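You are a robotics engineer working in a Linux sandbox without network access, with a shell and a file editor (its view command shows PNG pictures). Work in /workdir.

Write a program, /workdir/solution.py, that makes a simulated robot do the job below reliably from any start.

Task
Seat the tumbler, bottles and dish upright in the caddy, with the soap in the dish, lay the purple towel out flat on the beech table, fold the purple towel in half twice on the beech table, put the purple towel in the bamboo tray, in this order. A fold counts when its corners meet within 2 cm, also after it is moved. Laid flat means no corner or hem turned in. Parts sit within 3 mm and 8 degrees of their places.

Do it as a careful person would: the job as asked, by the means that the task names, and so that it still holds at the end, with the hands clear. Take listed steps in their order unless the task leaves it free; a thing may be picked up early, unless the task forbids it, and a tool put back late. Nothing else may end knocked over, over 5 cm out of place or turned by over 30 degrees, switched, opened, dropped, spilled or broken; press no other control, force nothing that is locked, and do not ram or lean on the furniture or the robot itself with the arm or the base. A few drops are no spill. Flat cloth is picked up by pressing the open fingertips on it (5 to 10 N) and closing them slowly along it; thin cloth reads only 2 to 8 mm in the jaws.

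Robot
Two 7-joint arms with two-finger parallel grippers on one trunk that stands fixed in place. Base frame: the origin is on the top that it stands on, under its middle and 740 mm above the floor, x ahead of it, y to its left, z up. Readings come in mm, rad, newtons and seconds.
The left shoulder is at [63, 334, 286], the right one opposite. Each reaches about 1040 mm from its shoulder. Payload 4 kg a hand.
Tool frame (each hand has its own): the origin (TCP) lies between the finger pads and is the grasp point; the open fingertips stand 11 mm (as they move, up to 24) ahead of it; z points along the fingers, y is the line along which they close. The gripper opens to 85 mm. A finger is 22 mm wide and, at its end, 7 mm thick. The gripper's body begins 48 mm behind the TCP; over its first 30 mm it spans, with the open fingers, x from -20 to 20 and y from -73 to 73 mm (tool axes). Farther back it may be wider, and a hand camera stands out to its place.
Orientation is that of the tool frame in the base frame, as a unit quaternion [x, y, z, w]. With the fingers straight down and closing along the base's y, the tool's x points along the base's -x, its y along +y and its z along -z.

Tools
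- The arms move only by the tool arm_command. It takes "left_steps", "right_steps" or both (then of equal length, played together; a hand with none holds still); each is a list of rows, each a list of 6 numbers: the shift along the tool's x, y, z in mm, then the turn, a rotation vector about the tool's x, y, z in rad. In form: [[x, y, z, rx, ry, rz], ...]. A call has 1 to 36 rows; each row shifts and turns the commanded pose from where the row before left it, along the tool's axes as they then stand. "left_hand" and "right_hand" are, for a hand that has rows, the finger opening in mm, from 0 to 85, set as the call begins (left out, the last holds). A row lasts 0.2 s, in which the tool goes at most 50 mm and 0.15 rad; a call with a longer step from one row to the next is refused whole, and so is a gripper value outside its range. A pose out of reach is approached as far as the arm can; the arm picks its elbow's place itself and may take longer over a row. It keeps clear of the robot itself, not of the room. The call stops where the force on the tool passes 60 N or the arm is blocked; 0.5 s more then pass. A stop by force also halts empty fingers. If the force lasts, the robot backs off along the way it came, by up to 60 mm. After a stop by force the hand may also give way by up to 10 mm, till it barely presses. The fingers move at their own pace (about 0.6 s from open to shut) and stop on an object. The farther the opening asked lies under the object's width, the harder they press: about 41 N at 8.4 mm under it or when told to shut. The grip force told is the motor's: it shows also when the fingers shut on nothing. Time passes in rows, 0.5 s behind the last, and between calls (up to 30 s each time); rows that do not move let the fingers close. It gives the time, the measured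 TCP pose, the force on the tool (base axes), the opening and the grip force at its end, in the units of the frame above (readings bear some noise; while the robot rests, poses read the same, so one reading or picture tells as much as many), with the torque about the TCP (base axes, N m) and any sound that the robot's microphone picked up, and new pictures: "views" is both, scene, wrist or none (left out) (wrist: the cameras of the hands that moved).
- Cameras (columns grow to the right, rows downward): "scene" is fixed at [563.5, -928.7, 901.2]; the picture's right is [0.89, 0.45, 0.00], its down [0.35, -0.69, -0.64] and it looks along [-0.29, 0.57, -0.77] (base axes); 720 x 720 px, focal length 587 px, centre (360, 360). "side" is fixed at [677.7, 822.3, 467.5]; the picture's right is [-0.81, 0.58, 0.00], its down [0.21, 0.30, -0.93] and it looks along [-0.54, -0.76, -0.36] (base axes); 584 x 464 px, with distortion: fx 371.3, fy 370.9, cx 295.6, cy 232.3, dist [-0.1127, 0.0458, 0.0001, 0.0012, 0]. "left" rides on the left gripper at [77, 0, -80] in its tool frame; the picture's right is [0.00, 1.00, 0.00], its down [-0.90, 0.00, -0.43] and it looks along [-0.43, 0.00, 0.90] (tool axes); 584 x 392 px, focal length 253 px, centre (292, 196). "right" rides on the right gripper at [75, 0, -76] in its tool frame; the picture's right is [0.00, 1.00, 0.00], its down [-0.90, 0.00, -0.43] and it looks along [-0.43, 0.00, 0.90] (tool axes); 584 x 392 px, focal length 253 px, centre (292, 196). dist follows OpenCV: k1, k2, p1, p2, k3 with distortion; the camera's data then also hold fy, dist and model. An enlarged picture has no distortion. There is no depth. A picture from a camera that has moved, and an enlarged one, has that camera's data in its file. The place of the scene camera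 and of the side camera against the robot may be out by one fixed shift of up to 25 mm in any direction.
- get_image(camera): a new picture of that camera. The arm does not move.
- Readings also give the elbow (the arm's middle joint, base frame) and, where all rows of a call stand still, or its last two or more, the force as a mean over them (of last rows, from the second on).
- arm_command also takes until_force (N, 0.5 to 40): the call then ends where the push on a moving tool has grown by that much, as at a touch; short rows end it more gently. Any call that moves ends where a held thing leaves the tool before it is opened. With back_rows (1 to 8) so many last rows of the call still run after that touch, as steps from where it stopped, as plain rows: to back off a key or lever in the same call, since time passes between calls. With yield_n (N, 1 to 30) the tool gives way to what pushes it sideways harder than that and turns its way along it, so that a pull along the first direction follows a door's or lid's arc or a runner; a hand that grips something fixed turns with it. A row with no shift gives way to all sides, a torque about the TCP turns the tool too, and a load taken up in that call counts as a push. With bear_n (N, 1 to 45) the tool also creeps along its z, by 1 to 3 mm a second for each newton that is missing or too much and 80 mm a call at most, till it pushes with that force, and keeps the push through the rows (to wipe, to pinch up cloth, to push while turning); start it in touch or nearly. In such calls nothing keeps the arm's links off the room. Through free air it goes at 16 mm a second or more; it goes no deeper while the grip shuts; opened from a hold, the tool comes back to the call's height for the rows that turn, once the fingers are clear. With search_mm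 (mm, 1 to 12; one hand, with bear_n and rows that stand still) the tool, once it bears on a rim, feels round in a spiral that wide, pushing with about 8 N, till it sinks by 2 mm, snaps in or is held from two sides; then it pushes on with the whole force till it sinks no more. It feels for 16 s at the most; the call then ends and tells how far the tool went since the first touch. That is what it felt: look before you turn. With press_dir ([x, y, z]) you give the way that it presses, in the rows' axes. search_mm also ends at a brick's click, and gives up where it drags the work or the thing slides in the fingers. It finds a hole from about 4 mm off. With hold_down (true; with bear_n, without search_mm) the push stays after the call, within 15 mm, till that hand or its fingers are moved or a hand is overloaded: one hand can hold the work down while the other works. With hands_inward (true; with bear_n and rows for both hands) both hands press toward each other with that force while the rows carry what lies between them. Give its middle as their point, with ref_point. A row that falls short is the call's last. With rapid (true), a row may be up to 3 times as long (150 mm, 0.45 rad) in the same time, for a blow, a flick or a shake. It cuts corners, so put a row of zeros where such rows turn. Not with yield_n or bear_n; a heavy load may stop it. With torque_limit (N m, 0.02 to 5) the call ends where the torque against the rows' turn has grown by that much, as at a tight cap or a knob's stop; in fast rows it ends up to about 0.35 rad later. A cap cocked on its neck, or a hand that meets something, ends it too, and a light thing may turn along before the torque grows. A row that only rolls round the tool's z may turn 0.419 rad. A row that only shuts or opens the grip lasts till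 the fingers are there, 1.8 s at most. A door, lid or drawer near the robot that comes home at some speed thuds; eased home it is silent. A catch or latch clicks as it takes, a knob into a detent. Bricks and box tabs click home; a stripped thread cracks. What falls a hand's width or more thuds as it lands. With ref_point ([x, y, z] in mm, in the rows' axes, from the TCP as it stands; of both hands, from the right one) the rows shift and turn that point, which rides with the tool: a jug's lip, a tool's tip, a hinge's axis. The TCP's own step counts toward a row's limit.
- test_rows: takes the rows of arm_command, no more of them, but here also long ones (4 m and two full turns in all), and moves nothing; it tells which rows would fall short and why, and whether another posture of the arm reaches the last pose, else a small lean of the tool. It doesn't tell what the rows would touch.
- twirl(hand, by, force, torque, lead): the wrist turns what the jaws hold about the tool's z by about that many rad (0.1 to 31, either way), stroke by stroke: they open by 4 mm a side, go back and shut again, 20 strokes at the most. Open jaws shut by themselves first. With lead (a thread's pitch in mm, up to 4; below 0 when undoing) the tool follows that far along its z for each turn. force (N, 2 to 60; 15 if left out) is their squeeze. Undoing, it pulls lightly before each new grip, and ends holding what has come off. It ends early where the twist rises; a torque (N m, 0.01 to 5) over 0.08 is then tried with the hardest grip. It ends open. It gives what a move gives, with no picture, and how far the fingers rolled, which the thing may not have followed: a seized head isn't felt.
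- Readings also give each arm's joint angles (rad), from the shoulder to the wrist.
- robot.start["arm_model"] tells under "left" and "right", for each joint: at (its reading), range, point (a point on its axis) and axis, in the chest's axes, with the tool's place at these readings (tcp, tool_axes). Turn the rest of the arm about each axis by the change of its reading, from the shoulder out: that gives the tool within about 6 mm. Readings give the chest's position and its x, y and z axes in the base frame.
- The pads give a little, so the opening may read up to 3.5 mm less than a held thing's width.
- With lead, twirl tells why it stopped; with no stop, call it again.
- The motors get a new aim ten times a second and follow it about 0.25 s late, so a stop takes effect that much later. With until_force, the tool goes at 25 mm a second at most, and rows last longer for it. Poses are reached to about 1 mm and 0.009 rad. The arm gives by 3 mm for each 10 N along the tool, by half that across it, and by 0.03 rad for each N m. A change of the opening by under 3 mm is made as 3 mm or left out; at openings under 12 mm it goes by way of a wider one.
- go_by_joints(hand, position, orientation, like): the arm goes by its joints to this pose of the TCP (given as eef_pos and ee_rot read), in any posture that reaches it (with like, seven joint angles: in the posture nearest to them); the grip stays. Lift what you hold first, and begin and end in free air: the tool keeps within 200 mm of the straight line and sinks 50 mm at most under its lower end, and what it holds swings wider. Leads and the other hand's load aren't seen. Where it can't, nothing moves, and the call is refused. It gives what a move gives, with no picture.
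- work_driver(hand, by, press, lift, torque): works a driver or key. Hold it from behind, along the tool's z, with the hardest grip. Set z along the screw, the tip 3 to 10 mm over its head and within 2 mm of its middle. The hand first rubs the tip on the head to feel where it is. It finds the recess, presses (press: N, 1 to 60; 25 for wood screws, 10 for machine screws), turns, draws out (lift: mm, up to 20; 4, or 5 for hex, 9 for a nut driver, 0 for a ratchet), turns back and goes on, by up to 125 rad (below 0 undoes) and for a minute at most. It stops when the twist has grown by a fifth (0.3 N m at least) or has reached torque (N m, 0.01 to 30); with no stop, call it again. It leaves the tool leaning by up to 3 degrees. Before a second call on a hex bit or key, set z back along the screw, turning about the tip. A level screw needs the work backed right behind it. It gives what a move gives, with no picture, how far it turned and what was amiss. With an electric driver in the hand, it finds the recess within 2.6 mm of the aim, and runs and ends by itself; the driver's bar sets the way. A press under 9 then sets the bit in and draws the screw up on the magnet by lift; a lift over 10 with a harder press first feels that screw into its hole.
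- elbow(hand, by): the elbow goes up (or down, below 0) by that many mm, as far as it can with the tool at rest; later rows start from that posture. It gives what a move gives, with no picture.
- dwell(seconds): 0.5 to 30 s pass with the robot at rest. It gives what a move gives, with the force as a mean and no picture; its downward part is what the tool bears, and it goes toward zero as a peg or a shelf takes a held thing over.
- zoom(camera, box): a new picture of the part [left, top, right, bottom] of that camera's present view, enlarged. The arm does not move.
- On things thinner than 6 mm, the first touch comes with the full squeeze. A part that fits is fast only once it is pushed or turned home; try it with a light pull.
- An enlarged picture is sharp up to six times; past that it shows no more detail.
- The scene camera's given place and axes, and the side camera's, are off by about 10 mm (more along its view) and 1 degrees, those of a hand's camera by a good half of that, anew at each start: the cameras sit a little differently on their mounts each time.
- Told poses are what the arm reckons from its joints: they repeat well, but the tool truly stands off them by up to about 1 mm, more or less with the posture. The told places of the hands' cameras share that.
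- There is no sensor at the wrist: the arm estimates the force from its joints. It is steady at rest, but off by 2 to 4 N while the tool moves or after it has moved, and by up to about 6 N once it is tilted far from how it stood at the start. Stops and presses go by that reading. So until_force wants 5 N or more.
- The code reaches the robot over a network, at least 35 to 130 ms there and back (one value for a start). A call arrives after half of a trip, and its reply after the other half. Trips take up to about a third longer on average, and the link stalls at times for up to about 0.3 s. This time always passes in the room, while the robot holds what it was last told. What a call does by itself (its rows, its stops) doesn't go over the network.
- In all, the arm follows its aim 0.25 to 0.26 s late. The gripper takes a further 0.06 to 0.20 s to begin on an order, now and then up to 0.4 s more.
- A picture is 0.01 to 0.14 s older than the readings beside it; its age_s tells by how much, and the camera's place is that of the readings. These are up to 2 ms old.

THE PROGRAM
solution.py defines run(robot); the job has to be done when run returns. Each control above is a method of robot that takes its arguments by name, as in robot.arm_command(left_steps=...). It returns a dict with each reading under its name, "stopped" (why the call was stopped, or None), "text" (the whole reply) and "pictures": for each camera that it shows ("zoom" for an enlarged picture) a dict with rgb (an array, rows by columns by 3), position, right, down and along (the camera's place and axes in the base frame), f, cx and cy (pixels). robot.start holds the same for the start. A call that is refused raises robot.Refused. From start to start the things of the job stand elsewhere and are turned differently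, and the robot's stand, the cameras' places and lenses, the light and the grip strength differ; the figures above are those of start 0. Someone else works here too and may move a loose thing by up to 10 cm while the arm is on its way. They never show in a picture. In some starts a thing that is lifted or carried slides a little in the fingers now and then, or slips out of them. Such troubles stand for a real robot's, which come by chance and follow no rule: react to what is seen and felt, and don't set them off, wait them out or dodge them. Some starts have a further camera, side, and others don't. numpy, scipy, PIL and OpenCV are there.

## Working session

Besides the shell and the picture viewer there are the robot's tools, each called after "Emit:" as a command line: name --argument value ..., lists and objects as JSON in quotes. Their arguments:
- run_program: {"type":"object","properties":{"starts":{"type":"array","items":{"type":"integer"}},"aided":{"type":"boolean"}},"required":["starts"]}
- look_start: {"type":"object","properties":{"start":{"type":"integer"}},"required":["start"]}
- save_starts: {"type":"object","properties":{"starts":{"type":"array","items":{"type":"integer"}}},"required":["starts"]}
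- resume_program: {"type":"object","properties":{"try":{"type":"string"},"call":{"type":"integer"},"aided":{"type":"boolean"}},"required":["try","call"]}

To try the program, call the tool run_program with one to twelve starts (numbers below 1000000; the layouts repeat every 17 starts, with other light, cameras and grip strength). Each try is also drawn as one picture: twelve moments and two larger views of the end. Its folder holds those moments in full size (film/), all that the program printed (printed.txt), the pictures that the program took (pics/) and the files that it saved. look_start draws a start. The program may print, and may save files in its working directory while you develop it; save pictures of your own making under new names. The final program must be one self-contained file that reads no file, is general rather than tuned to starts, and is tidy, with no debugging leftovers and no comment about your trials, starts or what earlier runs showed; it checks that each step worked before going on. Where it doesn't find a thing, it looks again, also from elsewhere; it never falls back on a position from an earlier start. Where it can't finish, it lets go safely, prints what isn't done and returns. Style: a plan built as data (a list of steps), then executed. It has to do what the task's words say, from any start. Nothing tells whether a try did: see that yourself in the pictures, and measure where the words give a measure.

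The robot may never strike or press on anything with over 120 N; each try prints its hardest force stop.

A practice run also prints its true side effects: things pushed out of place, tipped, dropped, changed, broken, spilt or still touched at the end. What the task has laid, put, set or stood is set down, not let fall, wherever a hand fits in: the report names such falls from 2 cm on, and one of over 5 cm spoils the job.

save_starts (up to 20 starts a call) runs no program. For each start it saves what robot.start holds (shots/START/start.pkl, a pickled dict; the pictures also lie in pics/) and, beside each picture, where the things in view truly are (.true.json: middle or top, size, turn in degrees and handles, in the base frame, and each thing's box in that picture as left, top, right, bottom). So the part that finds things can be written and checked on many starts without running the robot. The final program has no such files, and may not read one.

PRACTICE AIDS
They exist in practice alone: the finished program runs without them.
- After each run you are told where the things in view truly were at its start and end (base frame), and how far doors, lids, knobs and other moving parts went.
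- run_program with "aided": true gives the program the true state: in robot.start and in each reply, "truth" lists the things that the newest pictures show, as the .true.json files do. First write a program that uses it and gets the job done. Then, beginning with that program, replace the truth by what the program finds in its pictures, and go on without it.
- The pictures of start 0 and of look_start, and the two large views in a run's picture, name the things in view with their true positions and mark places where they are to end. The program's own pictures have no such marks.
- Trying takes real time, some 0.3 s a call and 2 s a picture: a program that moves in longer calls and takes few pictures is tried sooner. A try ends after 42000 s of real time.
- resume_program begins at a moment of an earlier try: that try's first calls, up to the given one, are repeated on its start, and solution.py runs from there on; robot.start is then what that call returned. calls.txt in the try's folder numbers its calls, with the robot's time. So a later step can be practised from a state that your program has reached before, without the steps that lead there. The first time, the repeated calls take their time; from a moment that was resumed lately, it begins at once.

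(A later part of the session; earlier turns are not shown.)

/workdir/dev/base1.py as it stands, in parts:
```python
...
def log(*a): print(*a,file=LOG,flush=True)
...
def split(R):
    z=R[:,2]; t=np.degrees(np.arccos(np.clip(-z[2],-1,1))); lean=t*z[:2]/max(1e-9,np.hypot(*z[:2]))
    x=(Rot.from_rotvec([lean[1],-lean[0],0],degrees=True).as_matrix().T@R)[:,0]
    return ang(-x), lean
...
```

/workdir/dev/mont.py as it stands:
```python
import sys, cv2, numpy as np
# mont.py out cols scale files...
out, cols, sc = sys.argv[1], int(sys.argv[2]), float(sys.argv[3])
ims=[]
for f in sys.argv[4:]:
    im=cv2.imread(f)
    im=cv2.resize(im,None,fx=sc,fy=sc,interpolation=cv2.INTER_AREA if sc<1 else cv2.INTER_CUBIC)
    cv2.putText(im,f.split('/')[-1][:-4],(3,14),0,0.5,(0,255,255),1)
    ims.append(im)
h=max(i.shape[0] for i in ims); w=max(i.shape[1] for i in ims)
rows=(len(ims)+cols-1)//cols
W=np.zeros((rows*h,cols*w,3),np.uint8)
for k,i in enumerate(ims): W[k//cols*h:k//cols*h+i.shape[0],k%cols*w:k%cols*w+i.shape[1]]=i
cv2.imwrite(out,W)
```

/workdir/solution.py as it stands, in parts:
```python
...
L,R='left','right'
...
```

View /tmp/m.png

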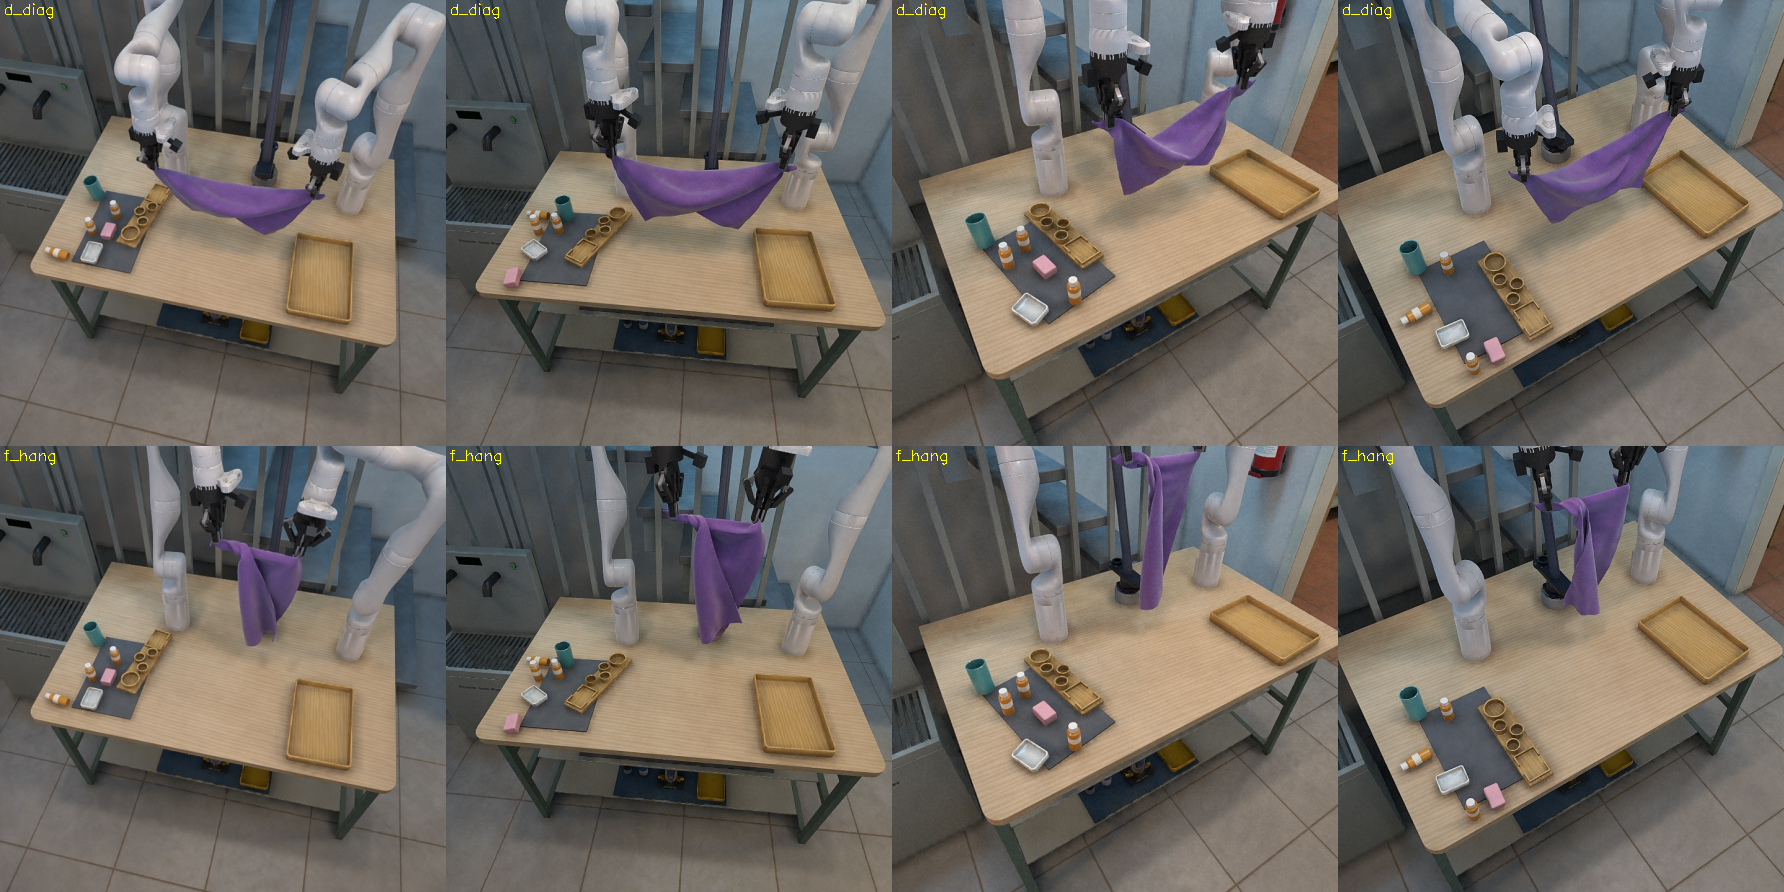

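```bash
cd /workdir; cat > dev/crop.py <<'E'
import sys, cv2, numpy as np
# crop.py out cols size files... : crops round the purple part, contrast stretched
out, cols, S = sys.argv[1], int(sys.argv[2]), int(sys.argv[3])
ims=[]
for f in sys.argv[4:]:
    im=cv2.imread(f); l=np.log(cv2.GaussianBlur(im,(0,0),0.8).astype(np.float32)+8)
    m=((l[...,0]+l[...,2]-2*l[...,1]>0.35)&(l[...,0]>l[...,2])).astype(np.uint8)
    m=cv2.morphologyEx(m,cv2.MORPH_OPEN,np.ones((5,5),np.uint8))
    ys,xs=np.nonzero(m)
    if len(ys)<10: ys,xs=np.array([0,im.shape[0]-1]),np.array([0,im.shape[1]-1])
    cx,cy=(xs.min()+xs.max())/2,(ys.min()+ys.max())/2; r=max(np.ptp(xs),np.ptp(ys))/2*1.12+8
    k=S/(2*r); M=np.array([[k,0,S/2-k*cx],[0,k,S/2-k*cy]])
    c=cv2.warpAffine(im,M,(S,S),flags=cv2.INTER_CUBIC)
    g=np.percentile(im[m>0].max(1),99.5) if m.any() else 255
    c=np.clip(c*(235./g),0,255).astype(np.uint8)
    cv2.putText(c,'/'.join(f.split('/')[-2:])[:-4],(3,14),0,0.5,(0,255,255),1); ims.append(c)
rows=(len(ims)+cols-1)//cols
W=np.zeros((rows*S,cols*S,3),np.uint8)
for k,i in enumerate(ims): W[k//cols*S:k//cols*S+S,k%cols*S:k%cols*S+S]=i
cv2.imwrite(out,W)
E
python dev/crop.py /tmp/m.png 4 440 runs/007_start{1,3,5,6}/d_diag.png runs/007_start{1,3,5,6}/e_ear.png runs/007_start{1,3,5,6}/f_hang.png
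```

```text
(no output)
```

View /tmp/m.png

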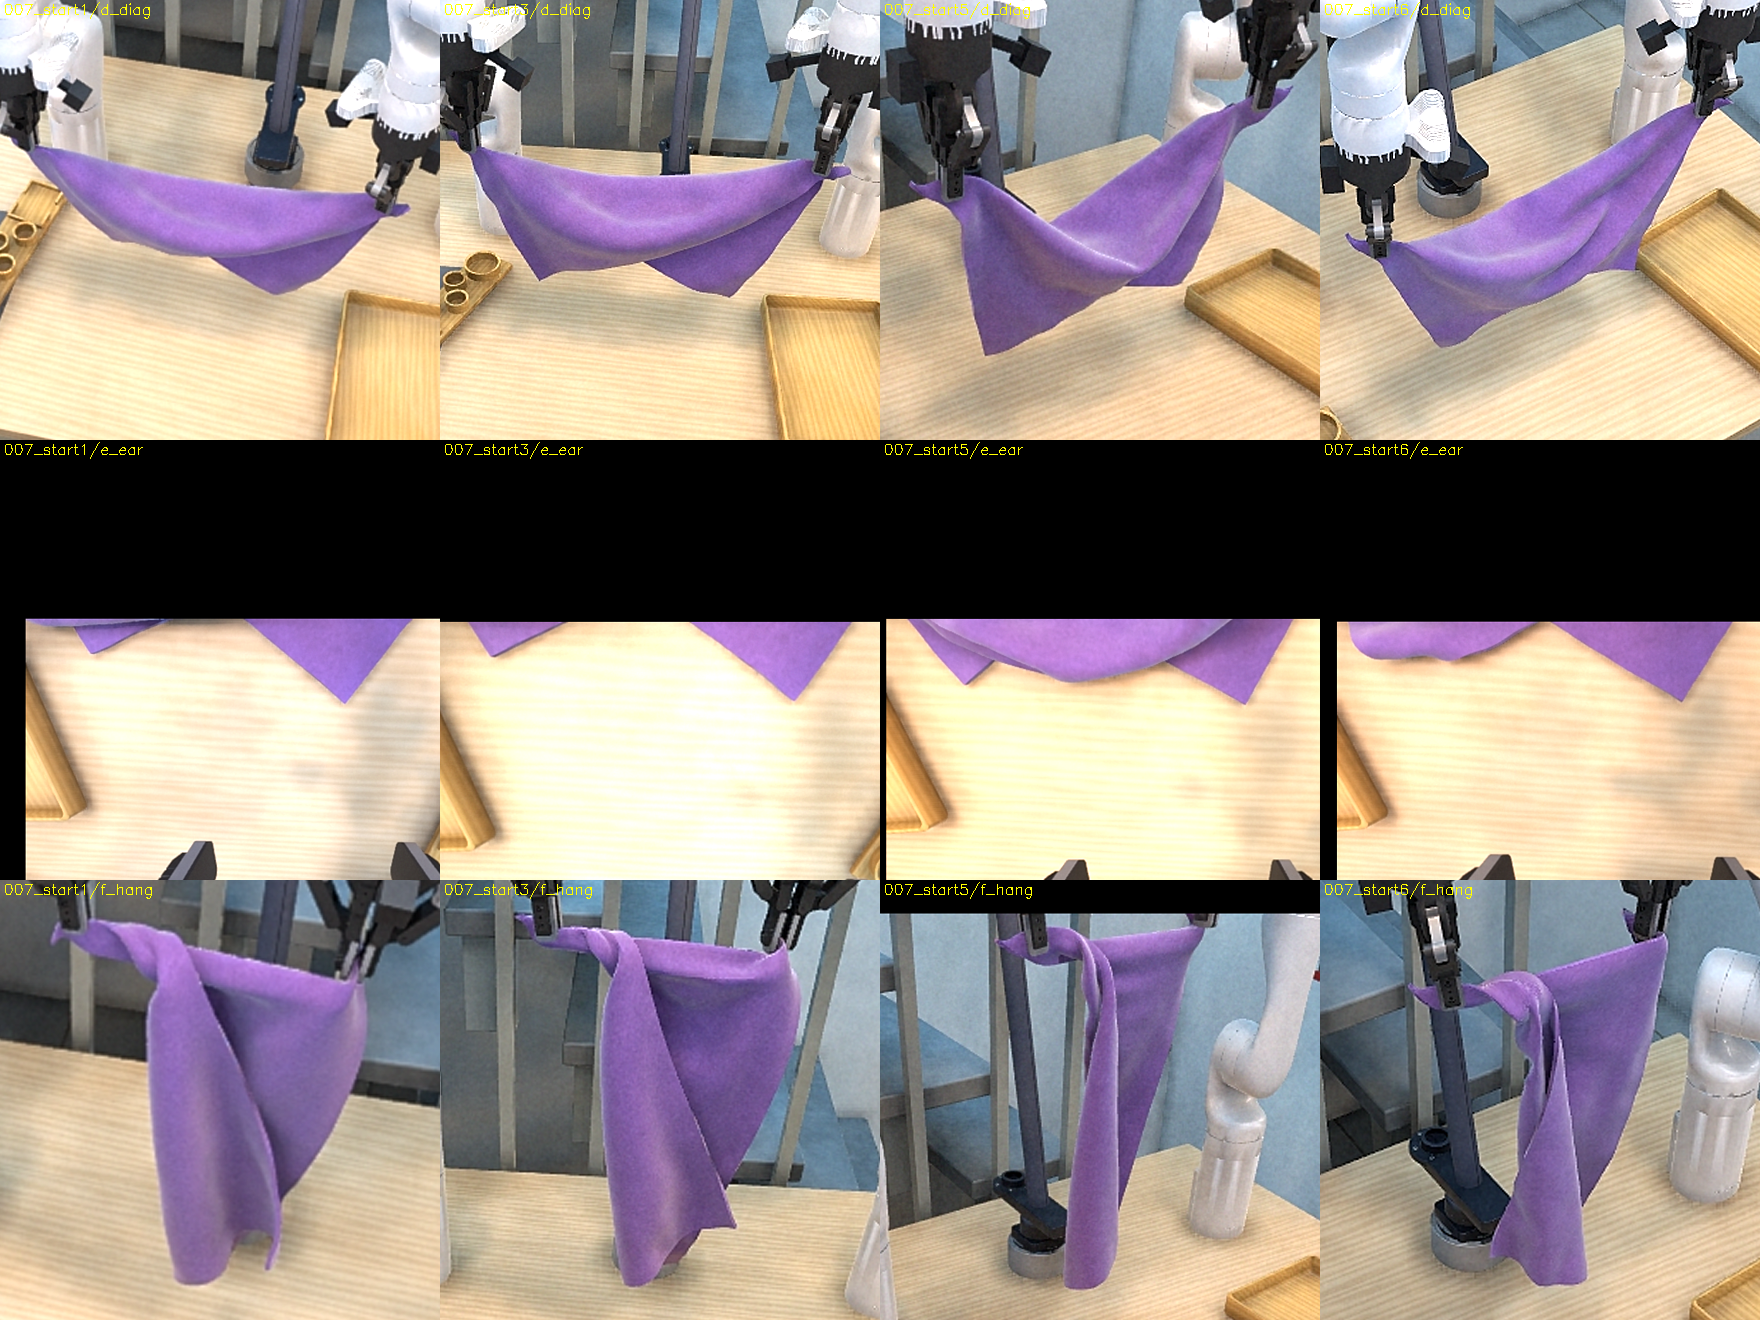

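```bash
cd /workdir
python dev/mont.py /tmp/m.png 4 0.75 runs/007_start1/a_heap.png runs/007_start{0,1,2,3,5,6}/b_tip.png runs/007_start{0,1,3,5,6}/c_tip.png
```

```text
(no output)
```

View /tmp/m.png

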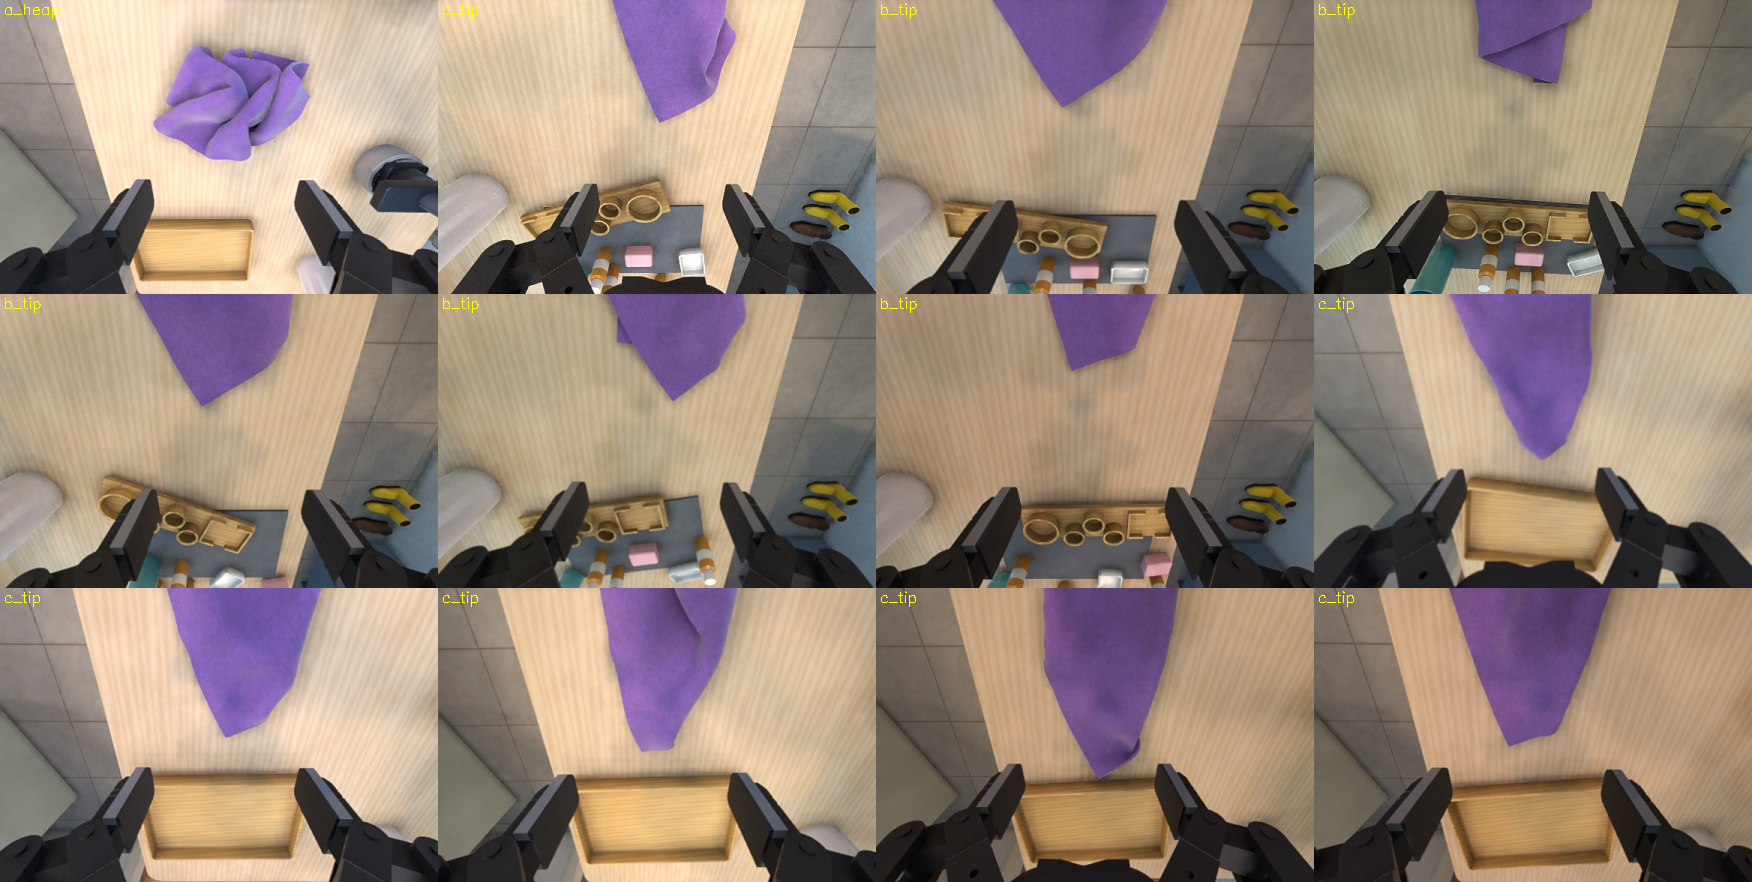

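```bash
cd /workdir; python - <<'E'
import json,numpy as np,glob
t=json.load(open(glob.glob('shots/0/pics/*scene.true.json')[0]))
print(json.dumps(t)[:2600])
E
```

```text
{"time_s": 0.0, "things": [{"name": "bamboo caddy", "centre": [273.0, -367.0, 22.0], "size": [74.0, 290.0, 32.0], "yaw": -72.0, "tilt": 0, "foot_top_z": [6.0, 38.0], "box": [275, 359, 438, 414]}, {"name": "teal tumbler", "centre": [206.0, -563.0, 50.0], "size": [54.0, 54.0, 88.0], "yaw": -65.0, "tilt": 0, "foot_top_z": [6.0, 94.0], "box": [246, 415, 285, 471]}, {"name": "travel bottle", "centre": [280.0, -485.0, 47.0], "size": [30.0, 30.0, 82.0], "yaw": 92.0, "tilt": 0, "foot_top_z": [6.0, 88.0], "box": [320, 407, 339, 446]}, {"name": "travel bottle", "centre": [292.0, -544.0, 47.0], "size": [30.0, 30.0, 82.0], "yaw": 147.0, "tilt": 0, "foot_top_z": [6.0, 88.0], "box": [309, 438, 329, 477]}, {"name": "travel bottle", "centre": [409.0, -617.0, 15.0], "size": [30.0, 30.0, 82.0], "yaw": -173.0, "tilt": 90, "foot_top_z": [-4.0, 35.0], "box": [348, 507, 381, 564]}, {"name": "china soap dish", "centre": [474.0, -509.0, 15.0], "size": [54.0, 76.0, 18.0], "yaw": 9.0, "tilt": 0, "foot_top_z": [6.0, 24.0], "box": [409, 469, 452, 521]}, {"name": "pink guest soap", "centre": [357.0, -483.0, 20.0], "size": [38.0, 58.0, 28.0], "yaw": 92.0, "tilt": 0, "foot_top_z": [6.0, 34.0], "box": [352, 434, 391, 469]}, {"name": "purple towel", "centre": [302.0, -131.0, 22.0], "corners": [[449.0, -93.0, 3.0], [286.0, -36.0, 45.0], [189.0, -192.0, 7.0], [365.0, -214.0, 18.0]], "top_z": 70.0, "own_corners": [[408.0, -120.0, 3.0], [247.0, -200.0, 3.0], [180.0, -143.0, 14.0], [431.0, -62.0, 5.0]], "lies_open": 0.25, "box": [358, 264, 498, 349]}, {"name": "beech table", "top": [180.0, -105.0, 0.0], "size": [1190.0, 780.0], "yaw": 90.0},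 {"name": "towel tray", "top": [390.0, 270.0, 6.0], "size": [188.0, 288.0], "yaw": 80.0}]}
```

```bash
cd /workdir; python - <<'E'
import json,numpy as np,glob
def box(c,s,yaw):
    a=np.radians(yaw); R=np.array([[np.cos(a),-np.sin(a)],[np.sin(a),np.cos(a)]])
    return np.array(c[:2])+np.array([[i*s[0]/2,j*s[1]/2] for i in(-1,1) for j in(-1,1)])@R.T
for k in range(17):
    t={x['name']:x for x in json.load(open(glob.glob(f'shots/{k}/pics/*scene.true.json')[0]))['things']}
    c=t['bamboo caddy']; r=t['towel tray']
    a=box(c['centre'],c['size'],c['yaw']); b=box(r['top'],(200,300),r['yaw'])
    i=a[:,1].argmax(); j=b[:,1].argmin()
    print(k,'caddy',c['centre'],c['yaw'],c['tilt'],'top y',a[i].round(),'xr',a[:,0].min().round(),a[:,0].max().round(),'| tray',r['top'][:2],r['yaw'],b[j].round(),'w',round(b[j,1]-a[i,1]))
E
```

```text
0 caddy [273.0, -367.0, 22.0] -72.0 0 top y [ 399. -287.] xr 124.0 422.0 | tray [390.0, 270.0] 80.0 [520. 145.] w 432
1 caddy [273.0, -390.0, 22.0] -100.0 0 top y [ 137. -328.] xr 124.0 422.0 | tray [395.0, 253.0] 91.0 [247. 150.] w 479
2 caddy [384.0, -378.0, 22.0] 85.0 0 top y [ 243. -329.] xr 236.0 532.0 | tray [380.0, 256.0] 88.0 [526. 151.] w 479
3 caddy [319.0, -377.0, 22.0] 66.0 0 top y [ 202. -284.] xr 171.0 467.0 | tray [399.0, 254.0] 91.0 [251. 151.] w 436
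4 caddy [351.0, -465.0, 22.0] 88.0 0 top y [ 207. -423.] xr 205.0 497.0 | tray [400.0, 165.0] 92.0 [254.  60.] w 483
5 caddy [277.0, -403.0, 22.0] 101.0 0 top y [ 412. -339.] xr 128.0 426.0 | tray [402.0, 273.0] 94.0 [259. 163.] w 502
6 caddy [411.0, -389.0, 22.0] 91.0 0 top y [ 555. -349.] xr 265.0 557.0 | tray [388.0, 266.0] 96.0 [249. 151.] w 500
7 caddy [370.0, -411.0, 22.0] 90.0 0 top y [ 515. -374.] xr 225.0 515.0 | tray [400.0, 259.0] 89.0 [548. 156.] w 530
8 caddy [265.0, -462.0, 22.0] 90.0 0 top y [ 410. -425.] xr 120.0 410.0 | tray [407.0, 202.0] 88.0 [553.  97.] w 522
9 caddy [427.0, -397.0, 22.0] 95.0 0 top y [ 568. -348.] xr 279.0 575.0 | tray [378.0, 284.0] 87.0 [523. 176.] w 524
10 caddy [282.0, -350.0, 20.0] -89.0 6 top y [ 426. -310.] xr 136.0 428.0 | tray [385.0, 258.0] 89.0 [533. 155.] w 466
11 caddy [311.0, -357.0, 22.0] -113.0 3 top y [ 192. -266.] xr 163.0 459.0 | tray [378.0, 291.0] 93.0 [233. 183.] w 450
12 caddy [350.0, -380.0, 22.0] 87.0 0 top y [ 207. -335.] xr 203.0 497.0 | tray [383.0, 265.0] 91.0 [235. 162.] w 498
13 caddy [379.0, -420.0, 22.0] 92.0 0 top y [ 523. -378.] xr 233.0 525.0 | tray [375.0, 288.0] 91.0 [227. 185.] w 563
14 caddy [290.0, -367.0, 22.0] -85.0 0 top y [ 431. -318.] xr 142.0 438.0 | tray [383.0, 262.0] 96.0 [244. 147.] w 464
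15 caddy [369.0, -411.0, 22.0] 86.0 0 top y [ 227. -364.] xr 222.0 516.0 | tray [393.0, 283.0] 79.0 [521. 156.] w 520
16 caddy [352.0, -383.0, 22.0] -81.0 0 top y [ 489. -324.] xr 203.0 501.0 | tray [371.0, 255.0] 92.0 [225. 150.] w 474
```

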